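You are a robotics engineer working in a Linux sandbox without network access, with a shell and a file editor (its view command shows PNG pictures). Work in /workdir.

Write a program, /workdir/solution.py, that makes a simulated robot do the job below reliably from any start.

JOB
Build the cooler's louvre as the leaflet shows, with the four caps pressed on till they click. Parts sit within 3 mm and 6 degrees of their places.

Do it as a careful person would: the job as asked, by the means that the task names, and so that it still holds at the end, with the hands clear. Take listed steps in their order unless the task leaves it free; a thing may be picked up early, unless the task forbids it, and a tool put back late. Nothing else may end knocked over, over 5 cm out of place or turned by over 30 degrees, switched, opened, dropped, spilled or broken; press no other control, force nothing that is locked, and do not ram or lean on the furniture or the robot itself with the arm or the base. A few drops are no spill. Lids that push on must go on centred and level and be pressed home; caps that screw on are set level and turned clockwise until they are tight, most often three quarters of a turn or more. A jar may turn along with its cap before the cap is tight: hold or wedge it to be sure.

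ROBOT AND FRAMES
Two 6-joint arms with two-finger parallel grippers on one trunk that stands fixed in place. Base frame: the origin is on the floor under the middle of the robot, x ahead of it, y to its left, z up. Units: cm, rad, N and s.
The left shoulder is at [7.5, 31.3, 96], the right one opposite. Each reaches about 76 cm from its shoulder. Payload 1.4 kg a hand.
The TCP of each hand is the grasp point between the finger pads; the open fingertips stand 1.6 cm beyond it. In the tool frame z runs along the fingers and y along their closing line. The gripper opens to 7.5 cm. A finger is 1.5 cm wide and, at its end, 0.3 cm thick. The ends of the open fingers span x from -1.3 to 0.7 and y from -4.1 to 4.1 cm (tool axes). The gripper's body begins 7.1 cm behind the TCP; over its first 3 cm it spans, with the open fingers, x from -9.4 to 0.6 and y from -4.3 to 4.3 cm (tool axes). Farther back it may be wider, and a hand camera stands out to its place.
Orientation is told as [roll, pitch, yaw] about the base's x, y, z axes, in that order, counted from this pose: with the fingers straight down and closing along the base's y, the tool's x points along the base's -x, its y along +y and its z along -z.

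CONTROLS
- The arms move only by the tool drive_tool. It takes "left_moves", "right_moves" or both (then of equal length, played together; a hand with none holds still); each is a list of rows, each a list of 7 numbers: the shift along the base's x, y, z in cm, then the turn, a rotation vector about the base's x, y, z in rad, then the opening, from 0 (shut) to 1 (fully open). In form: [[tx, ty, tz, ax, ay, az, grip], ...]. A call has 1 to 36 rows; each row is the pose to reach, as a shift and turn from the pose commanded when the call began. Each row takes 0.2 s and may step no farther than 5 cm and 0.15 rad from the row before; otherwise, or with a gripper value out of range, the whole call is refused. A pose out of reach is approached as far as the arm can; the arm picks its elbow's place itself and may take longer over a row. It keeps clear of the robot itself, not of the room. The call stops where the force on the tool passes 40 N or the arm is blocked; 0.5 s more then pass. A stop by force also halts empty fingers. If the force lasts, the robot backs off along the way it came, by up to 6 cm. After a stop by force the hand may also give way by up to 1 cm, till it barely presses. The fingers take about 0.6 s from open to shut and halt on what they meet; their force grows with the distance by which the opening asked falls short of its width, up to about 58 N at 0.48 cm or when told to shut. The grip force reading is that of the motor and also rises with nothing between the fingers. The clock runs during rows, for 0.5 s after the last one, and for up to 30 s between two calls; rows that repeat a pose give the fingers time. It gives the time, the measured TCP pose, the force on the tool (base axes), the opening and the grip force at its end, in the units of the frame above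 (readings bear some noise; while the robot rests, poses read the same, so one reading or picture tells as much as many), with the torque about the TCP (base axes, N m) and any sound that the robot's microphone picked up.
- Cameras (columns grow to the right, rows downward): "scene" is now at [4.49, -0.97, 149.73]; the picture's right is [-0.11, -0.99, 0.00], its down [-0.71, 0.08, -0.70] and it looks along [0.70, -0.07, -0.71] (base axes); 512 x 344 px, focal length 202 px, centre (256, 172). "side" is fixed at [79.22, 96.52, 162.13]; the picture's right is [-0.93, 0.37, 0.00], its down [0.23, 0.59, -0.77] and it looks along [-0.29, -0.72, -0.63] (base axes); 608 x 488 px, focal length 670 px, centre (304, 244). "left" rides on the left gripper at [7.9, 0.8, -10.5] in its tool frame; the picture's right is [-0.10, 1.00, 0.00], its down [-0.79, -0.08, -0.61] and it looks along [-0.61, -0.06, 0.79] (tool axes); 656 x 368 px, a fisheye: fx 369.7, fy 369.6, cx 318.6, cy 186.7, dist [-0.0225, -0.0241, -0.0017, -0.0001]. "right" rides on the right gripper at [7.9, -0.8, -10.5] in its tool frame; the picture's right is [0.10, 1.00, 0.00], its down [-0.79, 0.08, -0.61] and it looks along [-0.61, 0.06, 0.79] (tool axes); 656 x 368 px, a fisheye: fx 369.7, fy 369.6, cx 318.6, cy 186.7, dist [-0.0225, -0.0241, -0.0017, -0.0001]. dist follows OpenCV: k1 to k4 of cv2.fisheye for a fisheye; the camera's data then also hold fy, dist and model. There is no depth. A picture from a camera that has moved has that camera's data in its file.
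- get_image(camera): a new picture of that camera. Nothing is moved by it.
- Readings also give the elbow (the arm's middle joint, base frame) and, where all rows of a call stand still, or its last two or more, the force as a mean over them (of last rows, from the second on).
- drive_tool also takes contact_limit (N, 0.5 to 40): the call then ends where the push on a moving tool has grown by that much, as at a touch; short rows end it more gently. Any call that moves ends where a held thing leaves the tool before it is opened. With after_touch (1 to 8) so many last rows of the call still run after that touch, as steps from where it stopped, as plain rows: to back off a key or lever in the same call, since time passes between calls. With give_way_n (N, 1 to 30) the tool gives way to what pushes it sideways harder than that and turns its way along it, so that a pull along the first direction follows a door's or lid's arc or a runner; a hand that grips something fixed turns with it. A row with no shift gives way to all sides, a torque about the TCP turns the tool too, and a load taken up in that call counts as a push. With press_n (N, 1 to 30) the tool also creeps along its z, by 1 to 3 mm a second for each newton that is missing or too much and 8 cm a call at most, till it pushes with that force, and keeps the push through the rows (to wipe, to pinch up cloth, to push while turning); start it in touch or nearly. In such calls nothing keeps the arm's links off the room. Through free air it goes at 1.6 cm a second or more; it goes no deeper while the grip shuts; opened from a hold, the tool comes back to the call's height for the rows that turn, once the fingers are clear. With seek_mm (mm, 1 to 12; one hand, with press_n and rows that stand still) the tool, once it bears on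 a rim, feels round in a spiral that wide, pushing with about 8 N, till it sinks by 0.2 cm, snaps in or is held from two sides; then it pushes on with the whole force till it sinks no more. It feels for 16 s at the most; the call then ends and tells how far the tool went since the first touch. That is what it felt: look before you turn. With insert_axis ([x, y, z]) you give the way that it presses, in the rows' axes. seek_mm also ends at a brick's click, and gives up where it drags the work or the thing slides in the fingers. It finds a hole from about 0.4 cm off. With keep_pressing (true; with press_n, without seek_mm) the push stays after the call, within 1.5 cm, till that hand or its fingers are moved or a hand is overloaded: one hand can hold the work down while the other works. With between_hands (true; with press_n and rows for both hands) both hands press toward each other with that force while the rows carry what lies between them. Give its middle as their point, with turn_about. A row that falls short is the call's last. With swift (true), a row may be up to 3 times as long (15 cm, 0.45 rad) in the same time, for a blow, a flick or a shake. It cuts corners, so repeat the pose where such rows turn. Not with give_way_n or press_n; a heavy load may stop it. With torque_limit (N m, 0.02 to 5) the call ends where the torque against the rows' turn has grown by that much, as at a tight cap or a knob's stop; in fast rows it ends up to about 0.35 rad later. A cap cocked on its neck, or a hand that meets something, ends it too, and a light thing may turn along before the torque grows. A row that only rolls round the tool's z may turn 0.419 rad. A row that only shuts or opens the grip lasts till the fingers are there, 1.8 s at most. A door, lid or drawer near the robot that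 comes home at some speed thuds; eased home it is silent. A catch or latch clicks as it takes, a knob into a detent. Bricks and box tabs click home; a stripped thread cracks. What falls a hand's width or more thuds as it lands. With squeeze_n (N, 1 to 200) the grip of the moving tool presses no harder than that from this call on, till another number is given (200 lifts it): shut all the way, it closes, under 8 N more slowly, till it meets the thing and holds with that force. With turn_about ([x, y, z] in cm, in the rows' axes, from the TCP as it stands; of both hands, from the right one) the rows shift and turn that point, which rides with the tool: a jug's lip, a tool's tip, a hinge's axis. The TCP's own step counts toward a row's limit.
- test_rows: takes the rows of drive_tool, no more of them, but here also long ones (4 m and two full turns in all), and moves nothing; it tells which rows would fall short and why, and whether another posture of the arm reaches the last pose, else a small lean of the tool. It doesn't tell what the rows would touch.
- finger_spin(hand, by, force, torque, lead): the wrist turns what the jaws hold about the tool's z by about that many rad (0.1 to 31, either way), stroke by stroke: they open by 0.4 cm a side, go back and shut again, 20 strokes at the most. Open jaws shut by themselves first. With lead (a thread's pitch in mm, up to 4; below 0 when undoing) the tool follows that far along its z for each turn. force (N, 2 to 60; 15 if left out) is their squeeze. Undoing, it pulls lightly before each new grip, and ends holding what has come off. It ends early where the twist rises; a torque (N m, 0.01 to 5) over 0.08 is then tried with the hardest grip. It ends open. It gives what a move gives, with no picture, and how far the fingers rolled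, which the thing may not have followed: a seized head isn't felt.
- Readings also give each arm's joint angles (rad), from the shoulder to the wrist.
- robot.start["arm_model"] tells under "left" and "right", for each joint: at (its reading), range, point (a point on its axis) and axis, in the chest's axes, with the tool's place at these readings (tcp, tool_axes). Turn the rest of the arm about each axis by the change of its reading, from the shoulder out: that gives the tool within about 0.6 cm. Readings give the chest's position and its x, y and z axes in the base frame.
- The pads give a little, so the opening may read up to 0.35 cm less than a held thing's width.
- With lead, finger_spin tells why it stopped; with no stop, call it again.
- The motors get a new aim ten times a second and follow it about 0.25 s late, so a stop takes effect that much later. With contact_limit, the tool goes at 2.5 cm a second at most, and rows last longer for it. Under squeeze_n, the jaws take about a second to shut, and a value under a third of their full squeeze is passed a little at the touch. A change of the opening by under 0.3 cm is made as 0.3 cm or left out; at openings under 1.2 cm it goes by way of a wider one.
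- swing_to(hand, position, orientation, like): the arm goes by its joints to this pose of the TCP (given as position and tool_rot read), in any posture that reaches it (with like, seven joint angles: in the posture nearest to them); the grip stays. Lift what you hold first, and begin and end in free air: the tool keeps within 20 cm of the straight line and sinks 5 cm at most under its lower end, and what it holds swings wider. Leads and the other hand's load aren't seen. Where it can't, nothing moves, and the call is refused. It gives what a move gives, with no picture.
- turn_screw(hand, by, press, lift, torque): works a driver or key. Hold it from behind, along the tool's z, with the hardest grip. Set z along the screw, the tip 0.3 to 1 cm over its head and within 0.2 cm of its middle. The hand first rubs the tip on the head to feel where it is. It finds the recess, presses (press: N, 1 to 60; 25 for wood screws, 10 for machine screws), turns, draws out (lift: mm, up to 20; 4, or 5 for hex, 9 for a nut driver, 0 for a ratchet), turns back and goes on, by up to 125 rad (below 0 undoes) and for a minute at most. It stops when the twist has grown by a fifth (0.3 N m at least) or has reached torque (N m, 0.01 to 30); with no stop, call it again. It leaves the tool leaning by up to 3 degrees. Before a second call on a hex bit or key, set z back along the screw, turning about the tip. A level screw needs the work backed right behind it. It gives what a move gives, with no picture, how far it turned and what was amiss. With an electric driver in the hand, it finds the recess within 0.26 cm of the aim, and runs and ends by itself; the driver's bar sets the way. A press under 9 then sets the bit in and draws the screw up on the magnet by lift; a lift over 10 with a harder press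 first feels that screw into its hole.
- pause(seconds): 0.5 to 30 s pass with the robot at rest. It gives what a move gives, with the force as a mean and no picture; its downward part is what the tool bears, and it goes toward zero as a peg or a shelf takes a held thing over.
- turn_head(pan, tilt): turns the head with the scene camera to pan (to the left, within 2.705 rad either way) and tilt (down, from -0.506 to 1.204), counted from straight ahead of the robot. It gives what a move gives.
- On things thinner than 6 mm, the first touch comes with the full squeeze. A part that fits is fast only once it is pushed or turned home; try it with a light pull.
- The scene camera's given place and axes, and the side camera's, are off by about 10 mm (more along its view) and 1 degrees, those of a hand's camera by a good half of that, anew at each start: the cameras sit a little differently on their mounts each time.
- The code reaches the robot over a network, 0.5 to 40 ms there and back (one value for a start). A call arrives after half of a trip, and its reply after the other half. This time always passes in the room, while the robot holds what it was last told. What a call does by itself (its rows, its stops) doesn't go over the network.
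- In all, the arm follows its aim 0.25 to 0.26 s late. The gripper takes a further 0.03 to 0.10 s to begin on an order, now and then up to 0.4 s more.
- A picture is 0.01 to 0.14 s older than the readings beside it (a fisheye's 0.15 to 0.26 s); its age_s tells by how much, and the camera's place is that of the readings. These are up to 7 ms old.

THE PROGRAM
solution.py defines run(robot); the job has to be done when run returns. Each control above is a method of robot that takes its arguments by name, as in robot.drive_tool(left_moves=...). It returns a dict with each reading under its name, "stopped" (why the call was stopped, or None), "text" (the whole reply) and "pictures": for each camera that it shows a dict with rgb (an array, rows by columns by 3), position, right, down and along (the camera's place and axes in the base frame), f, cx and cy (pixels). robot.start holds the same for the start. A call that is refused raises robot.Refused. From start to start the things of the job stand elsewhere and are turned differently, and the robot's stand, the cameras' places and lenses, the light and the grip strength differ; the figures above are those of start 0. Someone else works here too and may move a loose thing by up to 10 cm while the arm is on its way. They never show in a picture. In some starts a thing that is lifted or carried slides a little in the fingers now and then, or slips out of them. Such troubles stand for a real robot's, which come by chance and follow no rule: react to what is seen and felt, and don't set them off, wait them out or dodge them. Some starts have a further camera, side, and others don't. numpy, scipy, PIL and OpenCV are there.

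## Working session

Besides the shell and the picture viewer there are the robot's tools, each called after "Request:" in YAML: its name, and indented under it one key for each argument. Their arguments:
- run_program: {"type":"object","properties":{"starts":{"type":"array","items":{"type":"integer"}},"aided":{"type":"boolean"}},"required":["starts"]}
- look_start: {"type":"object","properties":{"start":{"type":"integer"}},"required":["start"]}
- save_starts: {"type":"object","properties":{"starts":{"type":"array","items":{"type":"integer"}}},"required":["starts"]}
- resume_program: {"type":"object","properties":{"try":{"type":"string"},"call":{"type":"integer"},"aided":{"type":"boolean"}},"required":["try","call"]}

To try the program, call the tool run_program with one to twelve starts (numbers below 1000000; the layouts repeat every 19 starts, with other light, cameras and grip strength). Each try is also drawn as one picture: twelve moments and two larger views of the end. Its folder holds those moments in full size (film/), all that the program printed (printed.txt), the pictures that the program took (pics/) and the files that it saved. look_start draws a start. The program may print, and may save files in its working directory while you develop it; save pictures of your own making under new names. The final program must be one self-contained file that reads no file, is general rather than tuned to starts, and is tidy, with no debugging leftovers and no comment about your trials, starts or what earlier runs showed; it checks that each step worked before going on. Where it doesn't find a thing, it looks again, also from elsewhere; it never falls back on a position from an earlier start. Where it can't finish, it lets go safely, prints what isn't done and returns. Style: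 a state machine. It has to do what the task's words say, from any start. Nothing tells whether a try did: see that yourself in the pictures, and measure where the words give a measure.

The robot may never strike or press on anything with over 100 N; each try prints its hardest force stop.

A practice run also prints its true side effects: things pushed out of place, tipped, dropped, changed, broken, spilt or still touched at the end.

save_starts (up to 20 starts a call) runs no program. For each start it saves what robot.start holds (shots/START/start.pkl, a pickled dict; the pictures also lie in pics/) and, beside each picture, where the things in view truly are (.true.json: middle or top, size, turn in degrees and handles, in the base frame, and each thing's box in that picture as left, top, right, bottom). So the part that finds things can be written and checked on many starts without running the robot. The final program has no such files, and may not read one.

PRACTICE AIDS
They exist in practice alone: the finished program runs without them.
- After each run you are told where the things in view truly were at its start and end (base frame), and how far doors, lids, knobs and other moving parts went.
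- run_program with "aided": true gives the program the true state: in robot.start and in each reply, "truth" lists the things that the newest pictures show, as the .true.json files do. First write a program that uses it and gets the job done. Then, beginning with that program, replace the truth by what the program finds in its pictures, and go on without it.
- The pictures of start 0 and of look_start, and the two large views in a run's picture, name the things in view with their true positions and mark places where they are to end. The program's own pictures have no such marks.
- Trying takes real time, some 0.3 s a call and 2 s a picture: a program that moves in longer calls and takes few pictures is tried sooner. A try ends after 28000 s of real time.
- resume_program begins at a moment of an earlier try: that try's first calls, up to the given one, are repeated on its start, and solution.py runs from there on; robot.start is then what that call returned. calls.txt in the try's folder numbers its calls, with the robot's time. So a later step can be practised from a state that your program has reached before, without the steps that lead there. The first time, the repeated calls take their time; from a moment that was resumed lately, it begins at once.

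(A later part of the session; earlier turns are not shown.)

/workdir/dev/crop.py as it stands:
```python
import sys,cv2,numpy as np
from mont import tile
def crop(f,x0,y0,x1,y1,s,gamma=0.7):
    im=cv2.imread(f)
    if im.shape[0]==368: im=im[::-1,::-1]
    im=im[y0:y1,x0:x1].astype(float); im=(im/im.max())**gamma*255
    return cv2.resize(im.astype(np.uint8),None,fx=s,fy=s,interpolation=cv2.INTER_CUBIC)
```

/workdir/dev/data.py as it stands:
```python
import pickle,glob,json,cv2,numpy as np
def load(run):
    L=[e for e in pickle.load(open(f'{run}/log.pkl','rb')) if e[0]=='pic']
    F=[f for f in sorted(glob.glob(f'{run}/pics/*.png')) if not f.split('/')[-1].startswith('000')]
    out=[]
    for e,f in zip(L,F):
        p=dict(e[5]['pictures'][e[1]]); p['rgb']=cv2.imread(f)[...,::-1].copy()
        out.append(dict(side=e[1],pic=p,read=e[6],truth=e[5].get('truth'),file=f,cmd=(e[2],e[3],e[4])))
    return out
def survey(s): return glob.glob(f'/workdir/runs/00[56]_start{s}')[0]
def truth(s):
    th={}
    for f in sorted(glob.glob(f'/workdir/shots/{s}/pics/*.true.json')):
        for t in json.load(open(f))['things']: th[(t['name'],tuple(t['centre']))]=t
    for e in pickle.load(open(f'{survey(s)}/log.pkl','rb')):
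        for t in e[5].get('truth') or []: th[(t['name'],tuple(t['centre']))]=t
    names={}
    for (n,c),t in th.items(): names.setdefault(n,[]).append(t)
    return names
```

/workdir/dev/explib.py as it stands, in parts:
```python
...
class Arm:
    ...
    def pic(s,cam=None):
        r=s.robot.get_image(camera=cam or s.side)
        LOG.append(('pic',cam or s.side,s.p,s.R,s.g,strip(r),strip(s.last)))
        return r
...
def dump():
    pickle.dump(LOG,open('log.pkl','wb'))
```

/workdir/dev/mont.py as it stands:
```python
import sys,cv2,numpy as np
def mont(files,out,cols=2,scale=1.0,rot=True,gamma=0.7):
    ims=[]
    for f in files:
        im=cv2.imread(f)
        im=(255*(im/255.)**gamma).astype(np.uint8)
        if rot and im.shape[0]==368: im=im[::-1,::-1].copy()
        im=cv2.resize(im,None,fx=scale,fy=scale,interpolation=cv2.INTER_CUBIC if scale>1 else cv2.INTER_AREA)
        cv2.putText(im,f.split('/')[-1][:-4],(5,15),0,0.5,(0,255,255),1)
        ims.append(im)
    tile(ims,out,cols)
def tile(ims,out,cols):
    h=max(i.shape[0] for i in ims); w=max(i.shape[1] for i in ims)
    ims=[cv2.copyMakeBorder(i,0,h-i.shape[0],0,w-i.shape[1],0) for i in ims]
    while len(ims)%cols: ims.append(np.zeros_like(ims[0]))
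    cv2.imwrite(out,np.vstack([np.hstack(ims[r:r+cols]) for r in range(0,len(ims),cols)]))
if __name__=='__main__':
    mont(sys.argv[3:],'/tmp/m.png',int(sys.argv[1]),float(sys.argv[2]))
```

View /tmp/m.png

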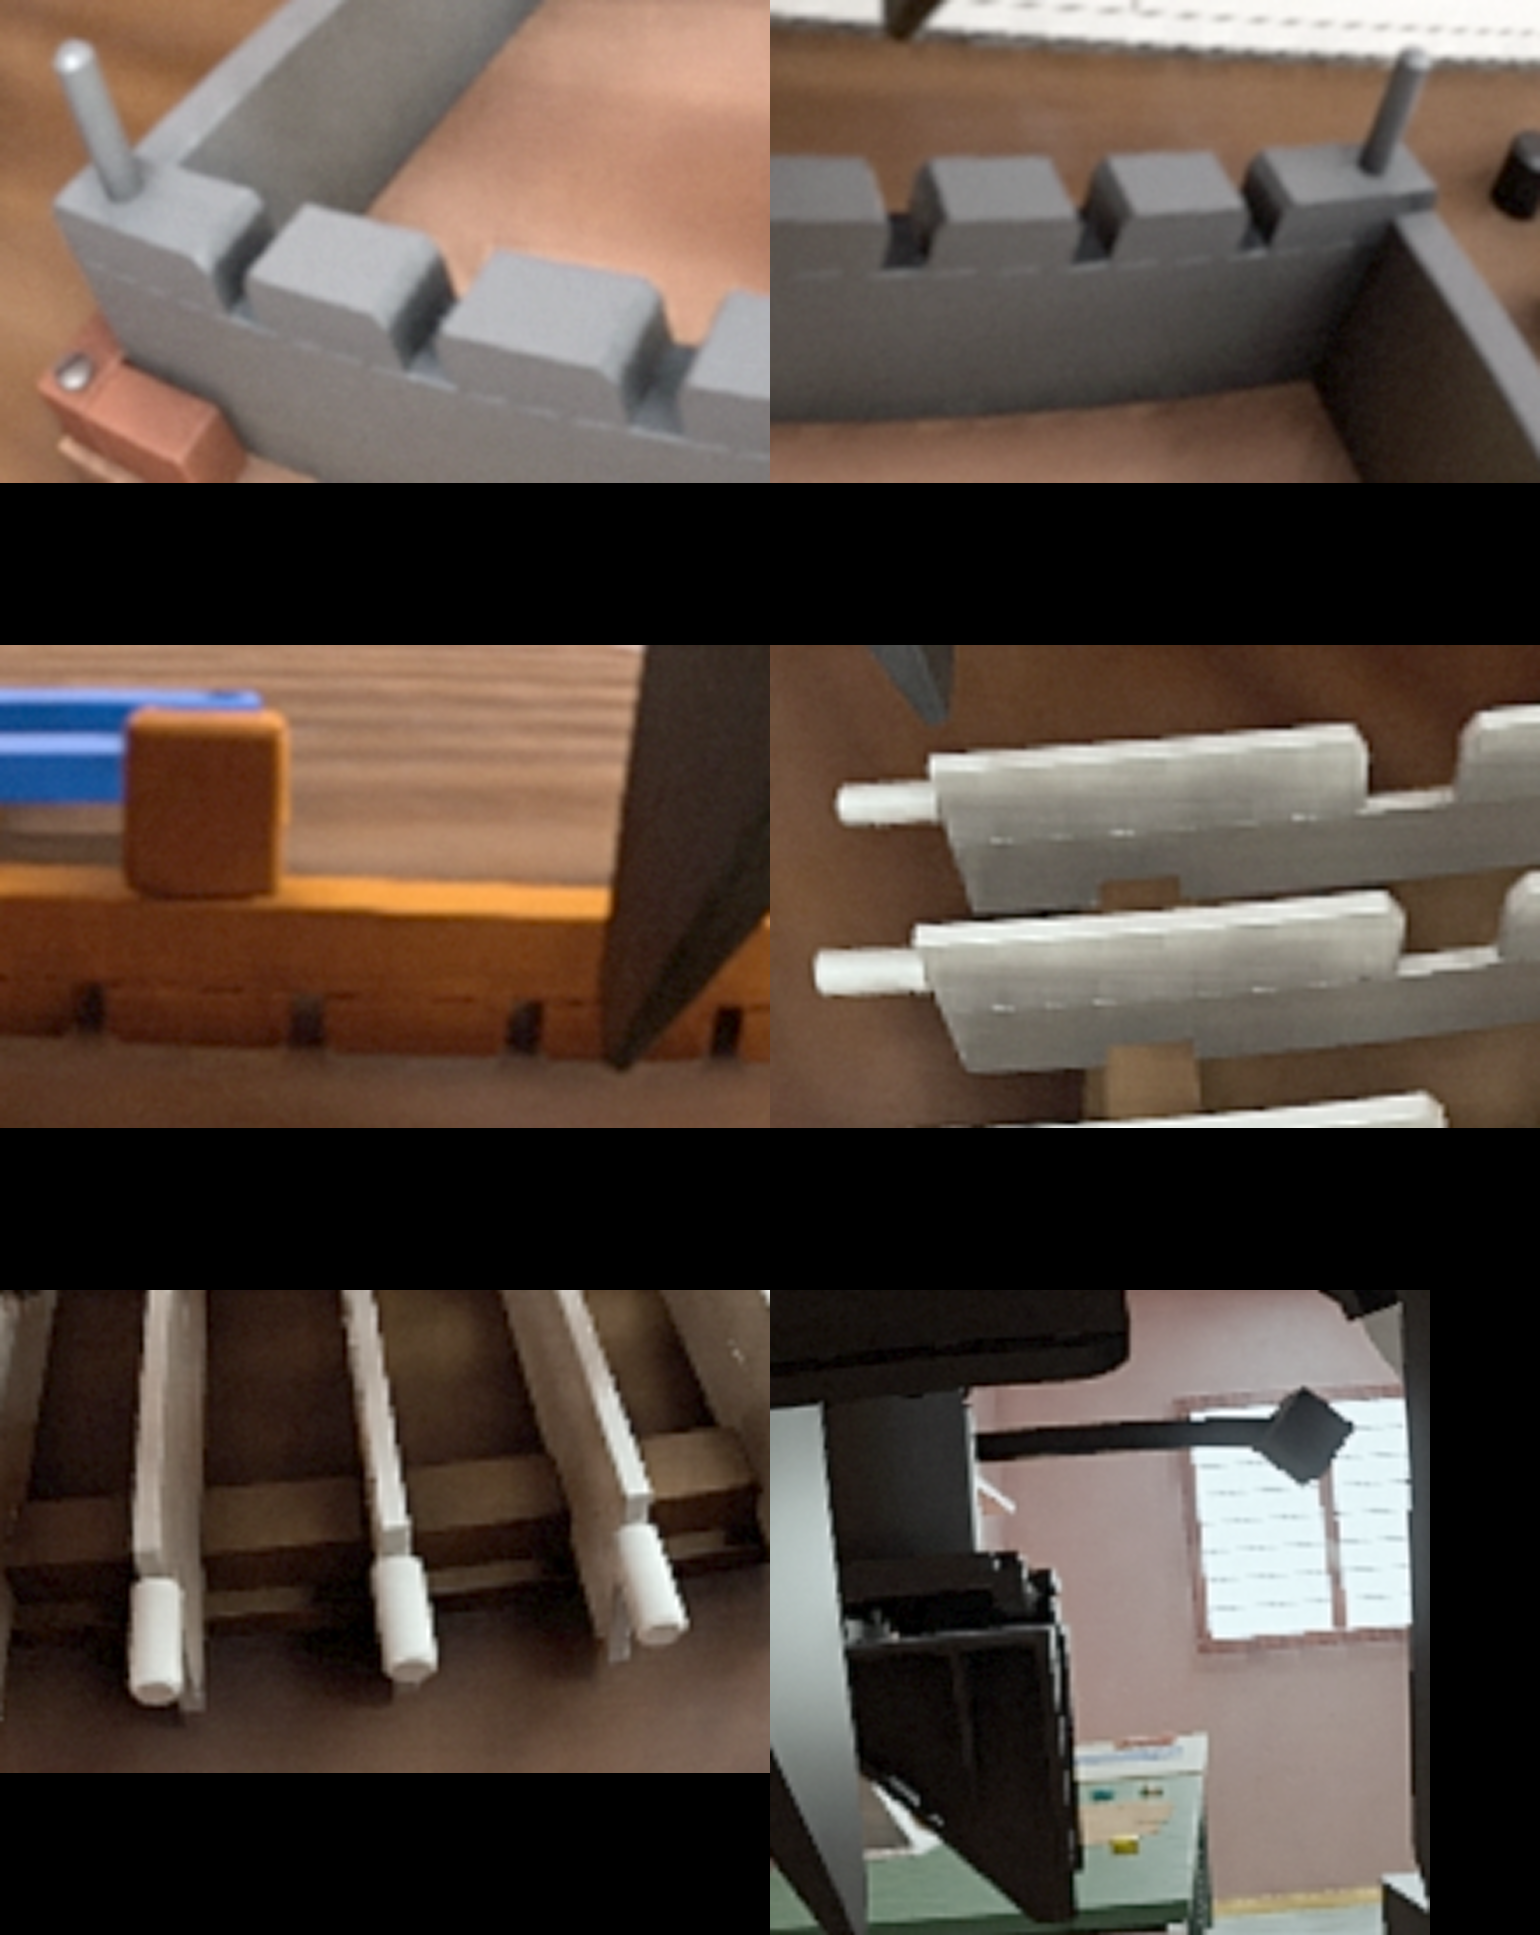

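```bash
cd /workdir/dev; python3 -c "
from crop import *
import glob
P='../runs/004_start3/pics/'
F=sorted(glob.glob('../runs/005_start1/pics/*left.png'))
tile([crop(P+'024_right.png',170,0,500,260,2.2,0.5),crop(P+'027_right.png',190,0,520,260,2.2,0.5),crop(P+'059_left.png',80,0,410,260,2.2,0.5),crop(F[1],160,0,490,260,2.2,0.5)],'/tmp/m.png',2)"
```

```text
(no output)
```

View /tmp/m.png

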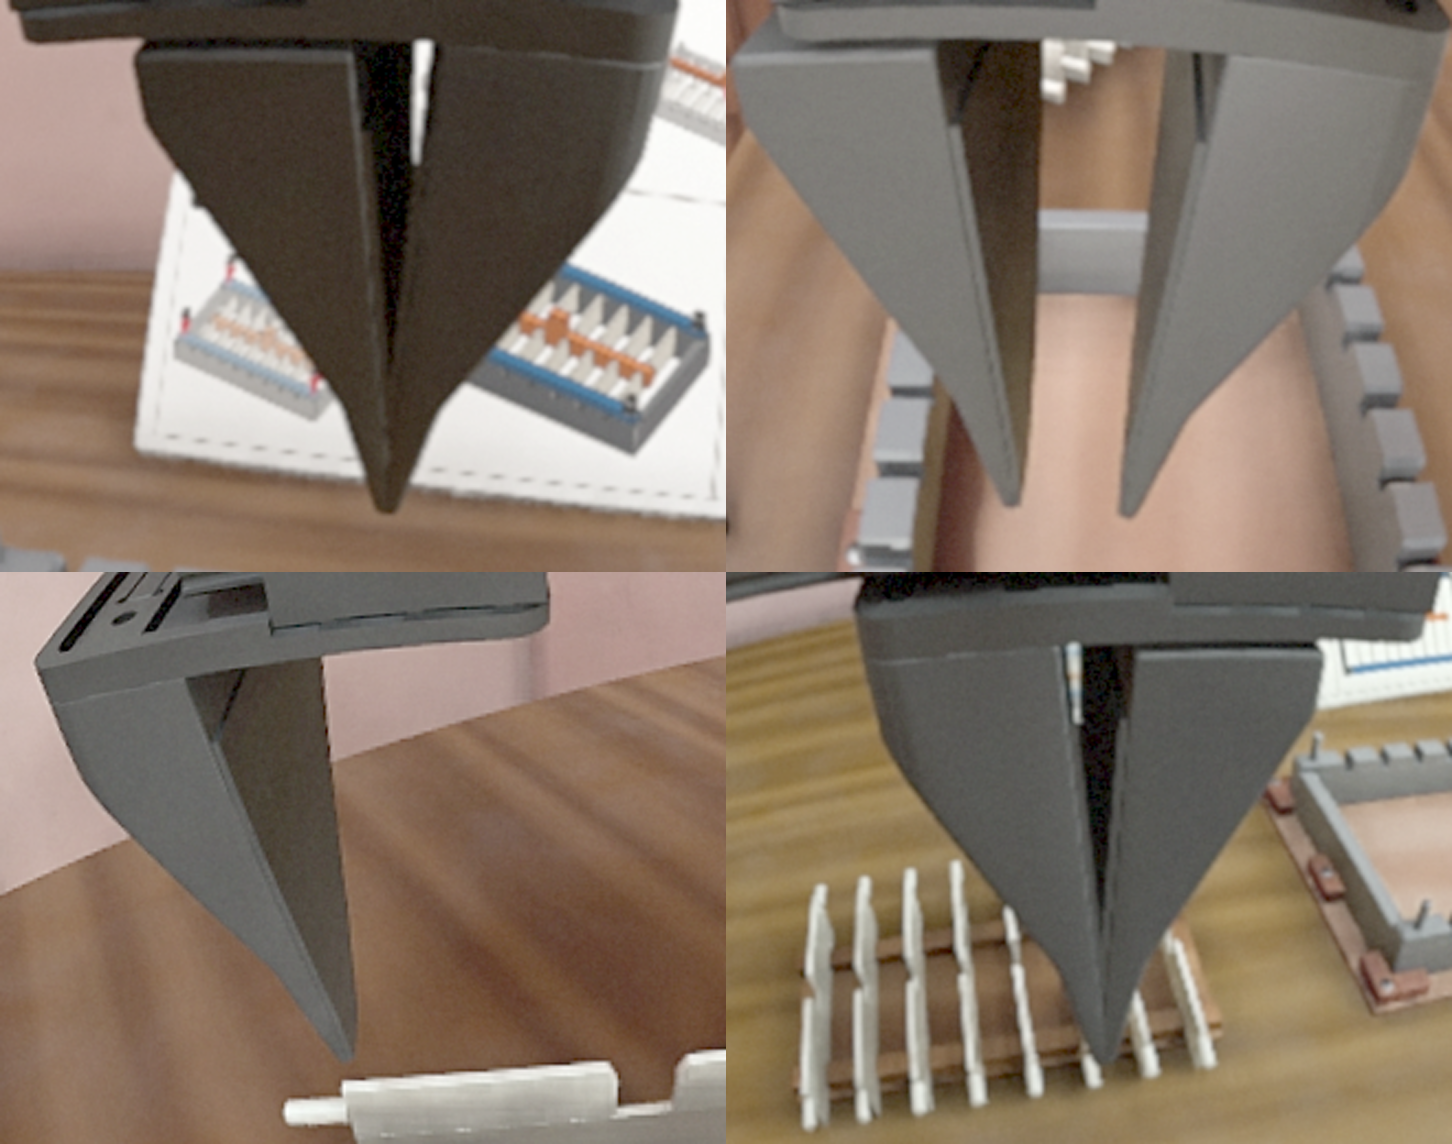

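```bash
mkdir -p /workdir/src; cd /workdir/src; cat > a_geom.py <<'E'
import cv2
import numpy as np
from scipy import ndimage
from scipy.spatial import ConvexHull, cKDTree
from scipy.spatial.transform import Rotation

# ---------------------------------------------------------------- rigid poses

EX, EY, EZ = np.eye(3)
DOWN = np.diag([-1.0, 1.0, -1.0])      # the tool's axes at roll = pitch = yaw = 0
DEG = np.pi / 180


def unit(v):
    return v / np.maximum(np.linalg.norm(v, axis=-1, keepdims=True), 1e-12)


def turn(vector):
    return cv2.Rodrigues(np.array(vector, float))[0]


def turn_of(rot):
    return Rotation.from_matrix(rot).as_rotvec()


def pose(position=(0, 0, 0), rot=None):
    T = np.eye(4)
    T[:3, 3] = position
    if rot is not None:
        T[:3, :3] = rot
    return T


def level(position, yaw=0.0):
    return pose(position, turn(EZ * yaw))


def inv(T):
    return pose(-T[:3, :3].T @ T[:3, 3], T[:3, :3].T)


def apply(T, points):
    return np.asarray(points, float) @ T[:3, :3].T + T[:3, 3]


def nudge(step):
    """The pose for six numbers: a shift and a rotation vector."""
    return pose(step[:3], turn(step[3:]))


def step_of(T):
    return np.r_[T[:3, 3], turn_of(T[:3, :3])]


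def shifted(T, shift):
    return pose(T[:3, 3] + shift, T[:3, :3])


def yaw_of(T):
    return np.arctan2(T[1, 0], T[0, 0])


def wrap(angle, period=2 * np.pi):
    return (angle + period / 2) % period - period / 2


def grid(*axes):
    return np.stack(np.meshgrid(*axes, indexing="ij"), -1).reshape(-1, len(axes))


def span(half, step):
    n = int(round(half / step))
    return np.arange(-n, n + 1) * step


E
cat > b_shape.py <<'E'
# ---------------------------------------------------------------- solid models

def box(low, high):
    return grid(*zip(low, high))


def prism(outline, axis, low, high):
    return np.array([np.insert(np.array(p, float), axis, c) for p in outline for c in (low, high)])


class Shape:
    """A union of convex blocks (corner lists) and rods (end, end, radius), with its edges."""

    def __init__(self, blocks, rods=(), rings=(), pitch=0.2):
        self.rods = [(np.array(a, float), np.array(b, float), r) for a, b, r in rods]
        self.pitch = pitch
        angles = np.arange(10) * np.pi / 5
        round_blocks = [np.vstack([self._circle(end, b - a, r, angles)[0] for end in (a, b)])
                        for a, b, r in self.rods]
        self.blocks = [np.array(b, float) for b in blocks] + round_blocks
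        planes = [np.unique(ConvexHull(b).equations.round(5), axis=0) for b in self.blocks]
        self.planes = np.vstack(planes).astype(np.float32)
        self.firsts = np.cumsum([0] + [len(p) for p in planes[:-1]])
        self.corners = np.vstack(self.blocks)
        points, tangents = [np.zeros((0, 3))], [np.zeros((0, 3))]
        for corners, faces in zip(self.blocks[:len(blocks)], planes):
            on = np.abs(corners @ faces[:, :3].T + faces[:, 3]) < 1e-3
            for i, j in zip(*np.nonzero(np.triu(on.astype(int) @ on.T >= 2, 1))):
                line, way = self._line(corners[i], corners[j])
                n1, n2 = faces[on[i] & on[j], :3][:2]
                if n1 @ n2 < 0.95:
                    keep = self._is_crease(line, way[0], n1, n2)
                    points.append(line[keep])
                    tangents.append(way[keep])
        for centre, axis, r in list(rings) + [(e, b - a, r) for a, b, r in self.rods for e in (a, b)]:
            count = max(10, int(2 * np.pi * r / pitch))
            line, way = self._circle(centre, axis, r, np.arange(count) * 2 * np.pi / count)
            points.append(line)
            tangents.append(way)
        self.points, self.tangents = np.vstack(points), np.vstack(tangents)

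    @staticmethod
    def _circle(centre, axis, radius, angles):
        axis = unit(np.array(axis, float))
        u = unit(np.cross(axis, np.eye(3)[np.argmin(np.abs(axis))]))
        out = np.outer(np.cos(angles), u) + np.outer(np.sin(angles), np.cross(axis, u))
        return centre + radius * out, np.cross(axis, out)

    def _line(self, a, b):
        count = max(1, int(np.linalg.norm(b - a) / self.pitch))
        part = (np.arange(count) + 0.5) / count
        return a + np.outer(part, b - a), np.tile(unit(b - a), (count, 1))

    def _is_crease(self, line, way, n1, n2):
        """False where a neighbouring block buries the edge or continues its face."""
        out = np.linalg.solve(np.array([n1, n2, way]), [[1, 1, -1], [1, -1, 1], [0, 0, 0]]).T
        filled = sum((self.depth(line + 0.02 * o) < 0).astype(int) for o in out)
        return filled % 2 == 0

    def depth(self, points):
        """About the distance of points from the solid, negative inside."""
        return np.maximum.reduceat(points @ self.planes[:, :3].T + self.planes[:, 3], self.firsts, 1).min(1)

    def edges(self, eye):
        """Points and directions along all creases and the rods' outlines as seen from eye."""
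        points, tangents = [self.points], [self.tangents]
        for a, b, r in self.rods:
            side = r * unit(np.cross(b - a, eye - a))
            for s in (side, -side):
                line, way = self._line(a + s, b + s)
                points.append(line)
                tangents.append(way)
        return np.vstack(points), np.vstack(tangents)

    def hides(self, eye, points, margin=-0.015):
        """Whether the solid, grown by margin, lies between eye and each point."""
        normals = self.planes[:, :3]
        room = (margin - self.planes[:, 3] - normals @ eye).astype(np.float32)
        rate = (points - eye).astype(np.float32) @ normals.T
        rate[np.abs(rate) < 1e-7] = 1e-7
        t = room / rate
        enter = np.maximum.reduceat(np.where(rate < 0, t, 0), self.firsts, 1)
        leave = np.minimum.reduceat(np.where(rate > 0, t, 1), self.firsts, 1)
        return (np.maximum(enter, 0) < np.minimum(leave, 1)).any(1)


E
cat > c_view.py <<'E'
# ---------------------------------------------------------------- pictures

class Picture:
    """One fisheye picture of a hand camera; points are in the camera's axes."""

    def __init__(self, data):
        self.rgb = np.asarray(data["rgb"]).astype(np.float32)
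        self.focal = np.array([data["f"], data["fy"]])
        self.centre = np.array([data["cx"], data["cy"]])
        self.dist = np.array(data["dist"])
        self.size = np.array(self.rgb.shape[1::-1])
        self.tone = np.log(cv2.GaussianBlur(self.rgb, (0, 0), 0.7) + 25)
        self._response = None

    def _bend(self, angle):
        return 1 + np.polyval(np.r_[self.dist[::-1], 0], angle * angle)

    def project(self, points):
        radius = np.maximum(np.hypot(points[..., 0], points[..., 1]), 1e-9)
        angle = np.arctan2(radius, points[..., 2])
        scale = angle * self._bend(np.minimum(angle, 1.3)) / radius
        return points[..., :2] * scale[..., None] * self.focal + self.centre

    def rays(self, pixels):
        flat = (np.asarray(pixels, float) - self.centre) / self.focal
        bent = np.maximum(np.linalg.norm(flat, axis=-1), 1e-9)
        angle = bent
        for _ in range(6):
            angle = bent / self._bend(angle)
        return np.concatenate([flat * (np.sin(angle) / bent)[..., None], np.cos(angle)[..., None]], -1)

    def inside(self, pixels, border=3):
        return ((pixels > border) & (pixels < self.size - 1 - border)).all(-1)

    @staticmethod
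    def sample(image, pixels):
        shape = pixels.shape[:-1]
        flat = pixels.reshape(len(pixels), -1, 2).astype(np.float32)
        values = cv2.remap(image, flat[..., 0], flat[..., 1], cv2.INTER_LINEAR, borderMode=cv2.BORDER_REPLICATE)
        return values.reshape(shape + image.shape[2:])

    def response(self):
        """For eight directions, how much each pixel looks like an edge across that direction."""
        if self._response is None:
            gx, gy = (cv2.Sobel(self.tone, cv2.CV_32F, *order, scale=0.125) for order in ((1, 0), (0, 1)))
            xx, xy, yy = ((a * b).mean(2) for a, b in ((gx, gx), (gx, gy), (gy, gy)))
            floor = 0.012 ** 2 + 3 * np.median(xx + yy)
            layers = []
            for a in np.arange(8) * np.pi / 8:
                across = np.cos(a) ** 2 * xx + np.sin(2 * a) * xy + np.sin(a) ** 2 * yy
                layer = np.maximum(3 * across - 2 * (xx + yy), 0) / (xx + yy + floor)
                layers.append(layer.astype(np.float32))
            self._response = np.array(layers)
        return self._response

    def find_edges(self, pixels, normals, reach):
        """Along each normal, the offset in pixels of the likeliest edge, and a weight from 0 to 1."""
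        steps = span(reach + 1.0, 0.5)
        lines = pixels[:, None] + steps[:, None] * normals[:, None]
        along = (normals[:, ::-1] * [1, -1])[:, None]
        profile = sum(self.sample(self.tone, lines + k * along) for k in (-1.2, 0, 1.2)) / 3
        slope = np.sqrt(((profile[:, 2:] - profile[:, :-2]) ** 2).mean(2))
        before, middle, after = slope[:, :-2], slope[:, 1:-1], slope[:, 2:]
        steps = steps[2:-2]
        strength = middle ** 2 / (middle ** 2 + 0.025 ** 2) * ((middle >= before) & (middle >= after))
        best = np.argmax(strength * np.sqrt(middle) * np.exp(-1.5 * (steps / reach) ** 2), 1)
        pick = np.arange(len(best)), best
        curve = np.minimum(before[pick] - 2 * middle[pick] + after[pick], -1e-9)
        fine = np.clip(0.25 * (before[pick] - after[pick]) / curve, -0.25, 0.25)
        return steps[best] + fine, strength[pick]


E
cd ../dev; cat > core.py <<'E'
import glob,sys
_src=''.join(open(f).read() for f in sorted(glob.glob('/workdir/src/[a-z]_*.py')))
open('/tmp/all_src.py','w').write(_src)
exec(compile(_src,'/tmp/all_src.py','exec'))
from data import *
from mont import tile
np.set_printoptions(precision=3,suppress=True,linewidth=200)
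def campose(p): 
    R=np.array([p['right'],p['down'],p['along']]).T
    u,s,vt=np.linalg.svd(R)
    return pose(p['position'],u@vt)
def toolpose(r,side): return pose(r[side+'_position'],Rotation.from_euler('xyz',r[side+'_tool_rot']).as_matrix()@DOWN)
def draw(pic,sets,s=2,gamma=0.6,box=None):
    im=cv2.resize((255*(pic.rgb[...,::-1]/255)**gamma).astype(np.uint8),None,fx=s,fy=s,interpolation=cv2.INTER_CUBIC)
    cols=[(0,255,0),(0,0,255),(0,255,255),(255,0,255),(255,255,0),(255,128,0)]
    for k,uv in enumerate(sets):
        for u in uv:
            x,y=np.round((u+0.5)*s-0.5).astype(int)
            if 0<=x<im.shape[1] and 0<=y<im.shape[0]: im[y:y+(s>2)+1,x:x+(s>2)+1]=cols[k%6]
    im=im[::-1,::-1].copy()
    if box: im=im[int(box[1]*s):int(box[3]*s),int(box[0]*s):int(box[2]*s)]
    return im
E
cat > t1.py <<'E'
from core import *
D=load('../runs/004_start3')
for d in D[9:12]+D[-2:]:
    print(d['file'],d['read'][d['side']+'_width'],step_of(inv(toolpose(d['read'],d['side']))@campose(d['pic'])))
M=np.mean([step_of(inv(toolpose(d['read'],d['side']))@campose(d['pic'])) for d in D if d['side']=='right'],0);print(M); M=nudge(M)
P=Picture(D[0]['pic'])
def tri(obs,sgn):
    A=[];b=[]
    for w,u in obs:
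        r=M[:3,:3]@P.rays(np.array([655,367])-u); o=M[:3,3]-sgn*EY*w/2
        Q=np.eye(3)-np.outer(r,r);A.append(Q);b.append(Q@o)
    x=np.linalg.lstsq(np.vstack(A),np.hstack(b),rcond=None)[0]; return x
print('tipL',tri([(0,(344.5,232.5)),(1.5,(319,228.6)),(7.5,(238,221))],1))
print('tipR',tri([(0,(348,233)),(1.5,(372.7,234.5)),(7.5,(457,241))],-1))
print('topouterL',tri([(0,(232.7,23.6)),(1.5,(195,25)),(7.5,(94,40))],1))
print('topinnerL',tri([(0,(330,23.6)),(1.5,(285,23.6)),(7.5,(156,29))],1))
print('kinkR',tri([(0,(370,187)),(1.5,(400,187.7)),(7.5,(497,199))],-1))
for x in (0.5,):
  for u in [(346,233),(326.8,185.5),(237.3,56.8),(232.7,23.6),(330,23.6),(370,187),(463,72),(474,28),(368,21),(180,18),(176,2)]:
    r=M[:3,:3]@P.rays(np.array([655,367])-u); print(u,M[:3,3]+r*(x-M[0,3])/r[0])
E
python3 t1.py
```

```text
../runs/004_start3/pics/027_right.png 1.48 [  7.869  -0.812 -10.432  -0.534  -0.484   1.417]
../runs/004_start3/pics/029_right.png 3.71 [  7.853  -0.821 -10.47   -0.534  -0.483   1.416]
../runs/004_start3/pics/031_right.png 7.49 [  7.855  -0.796 -10.463  -0.532  -0.484   1.416]
../runs/004_start3/pics/059_left.png 7.49 [  7.998   0.686 -10.455  -0.498  -0.548   1.603]
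../runs/004_start3/pics/063_left.png 7.49 [  7.972   0.694 -10.424  -0.496  -0.549   1.601]
[  7.868  -0.817 -10.442  -0.533  -0.484   1.416]
tipL [ 1.606 -0.433  0.506]
tipR [ 1.728 -0.647  0.383]
topouterL [ 1.601  1.896 -7.104]
topinnerL [ 1.594 -0.035 -7.102]
kinkR [ 1.688 -1.193 -2.215]
(346, 233) [ 0.5  -0.49  2.55]
(326.8, 185.5) [ 0.5    0.222 -0.547]
(237.3, 56.8) [ 0.5    2.365 -5.56 ]
(232.7, 23.6) [ 0.5    2.323 -6.524]
(330, 23.6) [ 0.5    0.043 -6.521]
(370, 187) [ 0.5   -1.219 -0.65 ]
(463, 72) [ 0.5   -3.164 -5.521]
(474, 28) [ 0.5   -3.164 -6.775]
(368, 21) [ 0.5   -0.792 -6.641]
(180, 18) [ 0.5    3.683 -6.784]
(176, 2) [ 0.5    3.685 -7.242]
```

```bash
cd /workdir/src; cat > d_fit.py <<'E'
# ---------------------------------------------------------------- fitting models to pictures

class Sight:
    """A shape at a pose in a picture's camera axes; one that is not used only hides the others."""

    def __init__(self, picture, shape, T, used=True, margin=-0.015):
        self.picture, self.shape, self.T, self.used, self.margin = picture, shape, T, used, margin

    def hides(self, points, margin=None):
        back = inv(self.T)
        return self.shape.hides(back[:3, 3], apply(back, points), self.margin if margin is None else margin)

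    def outline(self, sights, most=700):
        """The visible edge points (shape's axes) and their normals in the picture."""
        picture = self.picture
        points, tangents = self.shape.edges(inv(self.T)[:3, 3])
        seen = apply(self.T, points)
        pixels = picture.project(seen)
        way = picture.project(apply(self.T, points + 0.05 * tangents)) - pixels
        size = 0.05 * picture.focal[0] / np.linalg.norm(seen, axis=1)
        index = np.nonzero((seen[:, 2] > 1) & picture.inside(pixels) & (np.linalg.norm(way, axis=1) > 0.15 * size))[0]
        index = index[::max(1, len(index) // (4 * most))]
        for other in sorted(sights, key=lambda s: s is not self):
            if other.picture is picture and len(index):
                index = index[~other.hides(seen[index], -0.015 if other is self else None)]
        normals = unit(way[index, ::-1] * [1, -1])
        if len(index) > 1:
            i, j = cKDTree(pixels[index]).query_pairs(3.0, output_type="ndarray").T
            apart = np.abs(((pixels[index[i]] - pixels[index[j]]) * normals[i]).sum(1))
            twin = (np.abs((normals[i] * normals[j]).sum(1)) > 0.85) & (apart > 0.8) & (apart < 2.0)
            single = ~np.isin(np.arange(len(index)), np.r_[i[twin], j[twin]])
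            if single.mean() > 0.3:
                index, normals = index[single], normals[single]
        keep = np.unique(np.linspace(0, len(index) - 1, min(most, len(index))).astype(int))
        return points[index[keep]], normals[keep]

    def pixels(self, points):
        return self.picture.project(apply(self.T, points))


def edge_scores(picture, pixels, normals, blur):
    """The mean edge response for each of many placings (rows) of the same edge points."""
    layers = picture.response()
    if blur:
        layers = np.array([cv2.GaussianBlur(cv2.dilate(m, np.ones((3, 3))), (0, 0), blur) for m in layers])
    direction = np.round(np.arctan2(normals[:, 1], normals[:, 0]) * 8 / np.pi).astype(int) % 8
    u, v = np.moveaxis(np.clip(np.round(pixels), 0, picture.size - 1).astype(int), -1, 0)
    return np.where(picture.inside(pixels, 1), layers[direction, v, u], 0.2).mean(-1)


def search(scene, start, offsets, blur=1.0, most=160):
    """The edge score of scene(start + offset) for each offset, with the shifts taken as linear."""
    sights = scene(start)
    moved = [scene(start + 1e-3 * e) if offsets[:, k].any() else None for k, e in enumerate(np.eye(len(start)))]
    total, count = np.zeros(len(offsets)), 0
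    for n, sight in enumerate(sights):
        points, normals = sight.outline(sights, most) if sight.used else ((), ())
        if len(points) < 4:
            continue
        seen = apply(sight.T, points)
        rates = np.array([(apply(m[n].T, points) - seen) / 1e-3 if m else 0 * seen for m in moved], np.float32)
        pixels = sight.picture.project(seen.astype(np.float32) + np.tensordot(offsets.astype(np.float32), rates, 1))
        total += len(points) * edge_scores(sight.picture, pixels, normals, blur)
        count += len(points)
    return total / max(count, 1)


class Fit:
    """Adjusts the numbers x of scene(x) till its shapes lie on the edges of their pictures.

    Beforehand x is zero, give or take sigma. Afterwards `match` tells for each sight the share
    of its edge points that lie on an edge, and `count` how many there are."""

    def __init__(self, scene, sigma, start=None, reaches=(4, 3, 2, 2, 1.5)):
        sigma = np.asarray(sigma, float)
        x = np.zeros(len(sigma)) if start is None else np.array(start, float)
        outlines = None
        for stage, reach in enumerate(reaches):
            sights = scene(x)
            if stage % 2 == 0:
                outlines = {n: s.outline(sights) for n, s in enumerate(sights) if s.used}
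            moved = [scene(x + 1e-4 * e) for e in np.eye(len(x))]
            self.match, self.count = np.zeros(len(sights)), np.zeros(len(sights), int)
            rows, misses, weights = [np.zeros((0, len(x)))], [[]], [[]]
            for n, (points, normals) in outlines.items():
                if len(points) < 4:
                    continue
                pixels = sights[n].pixels(points)
                miss, weight = sights[n].picture.find_edges(pixels, normals, max(reach, 2.0))
                rates = [((m[n].pixels(points) - pixels) * normals).sum(1) / 1e-4 for m in moved]
                self.match[n], self.count[n] = np.mean(weight * (np.abs(miss) < 1.0)), len(points)
                rows.append(np.array(rates).T)
                misses.append(miss)
                weights.append(weight / (1 + len(points) / 40))
            rows, misses, weights = np.vstack(rows), np.hstack(misses), np.hstack(weights)
            step = np.zeros(len(x))
            for _ in range(5):
                trust = weights / (1 + ((misses - rows @ step) / (0.35 * reach)) ** 2) ** 2 / 0.4 ** 2
                self.information = rows.T @ (trust[:, None] * rows) + np.diag(sigma ** -2.0)
                step = np.linalg.solve(self.information, rows.T @ (trust * misses) - x / sigma ** 2)
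            x = x + step
        self.x, self.sights = x, scene(x)
        self.covariance = np.linalg.inv(self.information)
        self.quality = self.match @ self.count / max(self.count.sum(), 1)


E
cd ../dev; cat > fingerfit.py <<'E'
from core import *
import pickle
from scipy.optimize import least_squares
NOM={'right':nudge([7.868,-0.817,-10.442,-0.533,-0.484,1.416]),'left':nudge([7.985,0.69,-10.44,-0.497,-0.548,1.602])}
sets=[]
for s in range(19):
    st=pickle.load(open(f'../shots/{s}/start.pkl','rb')); D=load(survey(s))
    for side in ('left','right'):
        dd=[d for d in D if d['side']==side]
        nom=inv(toolpose(st,side))@campose(st['pictures'][side])
        sets.append((s,side,nom,[(Picture(st['pictures'][side]),st[side+'_width']),(Picture(dd[0]['pic']),dd[0]['read'][side+'_width']),(Picture(dd[2]['pic']),dd[2]['read'][side+'_width'])]))
for side in ('left','right'): print(side,np.mean([step_of(x[2]) for x in sets if x[1]==side],0),np.std([step_of(x[2]) for x in sets if x[1]==side],0))
print([x[3][1][1] for x in sets][:8])
# params: xf, tipy, kink y,z, kink2 y,z, top y,z, inner top y, back1 x,y,z  back2 x,y
g0=np.array([0.6,0.12,0.68,-1.1,2.4,-4.9,2.4,-6.0,0.35,-0.9,0.0,1.6,-5.5,0.2])
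def wires(g,w,sg):
    xf=g[0]
    tip=[xf,g[1],1.6];k1=[xf,g[2],g[3]];k2=[xf,g[4],g[5]];top=[xf,g[6],g[7]];it=[xf,g[8],g[7]];t0=[xf,0,1.6];t1=[xf,0,1.6]
    b1=[g[9],g[10],g[11]];b2=[g[12],g[13],-4.0]
    seg=[(tip,k1,0.12,0.92,16),(k1,k2,0.06,0.85,24),(k2,top,0.25,0.85,6),(tip,t0,0.3,0.7,2)]
    if w>3: seg+=[(b1,b2,0.15,0.95,24),(t0,it,0.3,0.7,0)]
    P=[];T=[];I=[]
    for k,(a,b,u0,u1,n) in enumerate(seg):
        a,b=np.array(a),np.array(b);u=np.linspace(u0,u1,n)
        P.append(a+np.outer(u,b-a));T.append(np.tile(unit(b-a),(n,1)));I+=[k]*n
    P=np.vstack(P)+[0,w/2,0];T=np.vstack(T)
    return P*[1,sg,1],T*[1,sg,1],np.array(I)
def allw(g,w):
    a,b=wires(g,w,1),wires(g,w,-1); return [np.concatenate([x,y]) for x,y in zip(a,b)]
def pix(pic,T,g,w):
    P,Tn,I=allw(g,w); B=inv(T); u=pic.project(apply(B,P)); way=pic.project(apply(B,P+0.02*Tn))-u
    return u,unit(way[:,::-1]*[1,-1]),I
X=np.zeros((len(sets),6))
for k,(s,side,nom,pp) in enumerate(sets):
    for offs,bl in((grid(span(1.6,0.16),span(1.2,0.12),span(2.4,0.4)),2.5),(grid(span(0.3,0.05),span(0.2,0.04),span(0.6,0.15)),1.0)):
        sc=0
        for pic,w in pp[:2]:
            T=nom@nudge(X[k]);P,_,_=allw(g0,w);u,n,_=pix(pic,T,g0,w)
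            sc=sc+edge_scores(pic,pic.project((apply(inv(T),P[::2])[None]-offs[:,None]).astype(np.float32)),n[::2],bl)
        X[k,:3]+=offs[np.argmax(sc)]
g=g0.copy()
sig=np.array([0.6,0.6,1.0,0.01,0.01,0.01])
for reach in (7,6,5,4,3,3,2,2,2):
    rows=[];rs=[];ws=[];ids=[]
    for k,(s,side,nom,pp) in enumerate(sets):
        for pic,w in pp:
            T=nom@nudge(X[k]);u,n,I=pix(pic,T,g,w);m,wt=pic.find_edges(u,n,reach)
            J=np.zeros((len(u),len(g)+6*len(sets)))
            for i in range(len(g)): J[:,i]=((pix(pic,T,g+1e-4*np.eye(len(g))[i],w)[0]-u)*n).sum(1)/1e-4
            for i in range(6): J[:,len(g)+6*k+i]=((pix(pic,nom@nudge(X[k]+1e-4*np.eye(6)[i]),g,w)[0]-u)*n).sum(1)/1e-4
            rows.append(J);rs.append(m);ws.append(wt);ids.append(I)
    J=np.vstack(rows);r=np.hstack(rs);w=np.hstack(ws);ids=np.hstack(ids)
    pri=np.r_[np.ones(len(g))/0.5**2,np.tile(sig**-2,len(sets))];pri[10]=1e5;pri[11]=1e5;cur=np.r_[g-g0,X.ravel()]
    st=np.zeros(J.shape[1])
    for it in range(5):
        ww=w/(1+((r-J@st)/(0.4*reach))**2)**2/0.5**2/4
        st=np.linalg.solve(J.T@(ww[:,None]*J)+np.diag(pri),J.T@(ww*r)-pri*cur)
    g+=st[:len(g)];X+=st[len(g):].reshape(-1,6)
    print(reach,g,[round(float(np.median(np.abs(r[ids==i]))),2) for i in range(5)])
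print(X.mean(0),X.std(0)); print(np.hstack([X[::2],X[1::2]])[:8])
pickle.dump((g,X),open('finger.pkl','wb'))
ims=[draw(sets[k][3][j][0],[pix(sets[k][3][j][0],sets[k][2]@nudge(X[k]),g,sets[k][3][j][1])[0]],s=3,box=(60,0,640,270))[::1,::1] for k,j in((3,0),(8,1))]
tile(ims,'/tmp/m.png',1)
E
time python3 fingerfit.py
```

```text
left [  7.985   0.698 -10.452  -0.496  -0.548   1.602] [0.021 0.015 0.016 0.001 0.001 0.001]
right [  7.868  -0.822 -10.441  -0.533  -0.484   1.415] [0.019 0.019 0.017 0.001 0.001 0.001]
[0.0, 0.0, 0.0, 0.0, 0.0, 0.0, 0.0, 0.0]
7 [ 0.704  0.142  0.618 -1.061  2.286 -5.061  2.282 -5.941  0.35  -1.071 -0.007  1.6   -4.861  0.027] [1.01, 1.1, 2.06, 1.99, 0.87]
6 [ 0.717  0.147  0.618 -1.058  2.276 -5.051  2.288 -5.95   0.35  -1.039 -0.008  1.6   -4.859  0.031] [0.17, 0.26, 0.86, 0.26, 0.37]
5 [ 0.722  0.147  0.618 -1.06   2.278 -5.061  2.289 -5.981  0.35  -1.032 -0.007  1.6   -4.832  0.025] [0.16, 0.27, 0.8, 0.25, 0.36]
4 [ 0.716  0.146  0.617 -1.058  2.291 -5.088  2.293 -5.994  0.35  -1.047 -0.006  1.6   -4.841  0.026] [0.16, 0.25, 0.77, 0.24, 0.35]
3 [ 0.696  0.146  0.617 -1.05   2.312 -5.122  2.304 -5.979  0.35  -1.084 -0.004  1.6   -4.904  0.037] [0.15, 0.21, 0.68, 0.24, 0.34]
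3 [ 0.688  0.146  0.617 -1.046  2.316 -5.124  2.311 -5.974  0.35  -1.098 -0.004  1.6   -4.935  0.043] [0.15, 0.16, 0.53, 0.24, 0.34]
2 [ 0.677  0.145  0.617 -1.042  2.322 -5.128  2.319 -5.972  0.35  -1.119 -0.002  1.6   -4.969  0.049] [0.15, 0.15, 0.46, 0.24, 0.33]
2 [ 0.677  0.145  0.617 -1.042  2.322 -5.128  2.319 -5.972  0.35  -1.122 -0.002  1.6   -4.971  0.05 ] [0.15, 0.14, 0.42, 0.22, 0.34]
2 [ 0.677  0.145  0.617 -1.041  2.322 -5.129  2.32  -5.972  0.35  -1.122 -0.002  1.6   -4.976  0.051] [0.15, 0.15, 0.42, 0.22, 0.34]
[ 0.105 -0.058  0.304  0.003  0.003 -0.   ] [0.297 0.233 0.684 0.005 0.006 0.006]
[[-0.408  0.059  0.095  0.008  0.     0.006  0.188 -0.018  1.065  0.004  0.007 -0.008]
 [-0.122  0.044  0.599  0.003 -0.006  0.002 -0.041 -0.04   0.036 -0.004 -0.001  0.009]
 [-0.427  0.068  0.884  0.004  0.004  0.005  0.433 -0.565  0.054 -0.006  0.002  0.005]
 [ 0.088 -0.3    0.186 -0.004 -0.004 -0.008  0.227  0.191  1.729  0.007  0.013 -0.009]
 [ 0.087 -0.008 -0.283  0.003 -0.002  0.002  0.161 -0.196  0.12  -0.004  0.003 -0.009]
 [-0.715  0.123  0.258  0.004  0.005 -0.003  0.178  0.095 -0.509 -0.     0.002  0.009]
 [ 0.33   0.003  0.41   0.     0.001 -0.005  0.081 -0.047  0.846  0.011  0.007 -0.   ]
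 [ 0.157  0.271 -0.784  0.008 -0.005 -0.003  0.621 -0.02  -0.175  0.001  0.005  0.004]]
real	0m14.257s
user	0m14.575s
sys	0m1.346s
```

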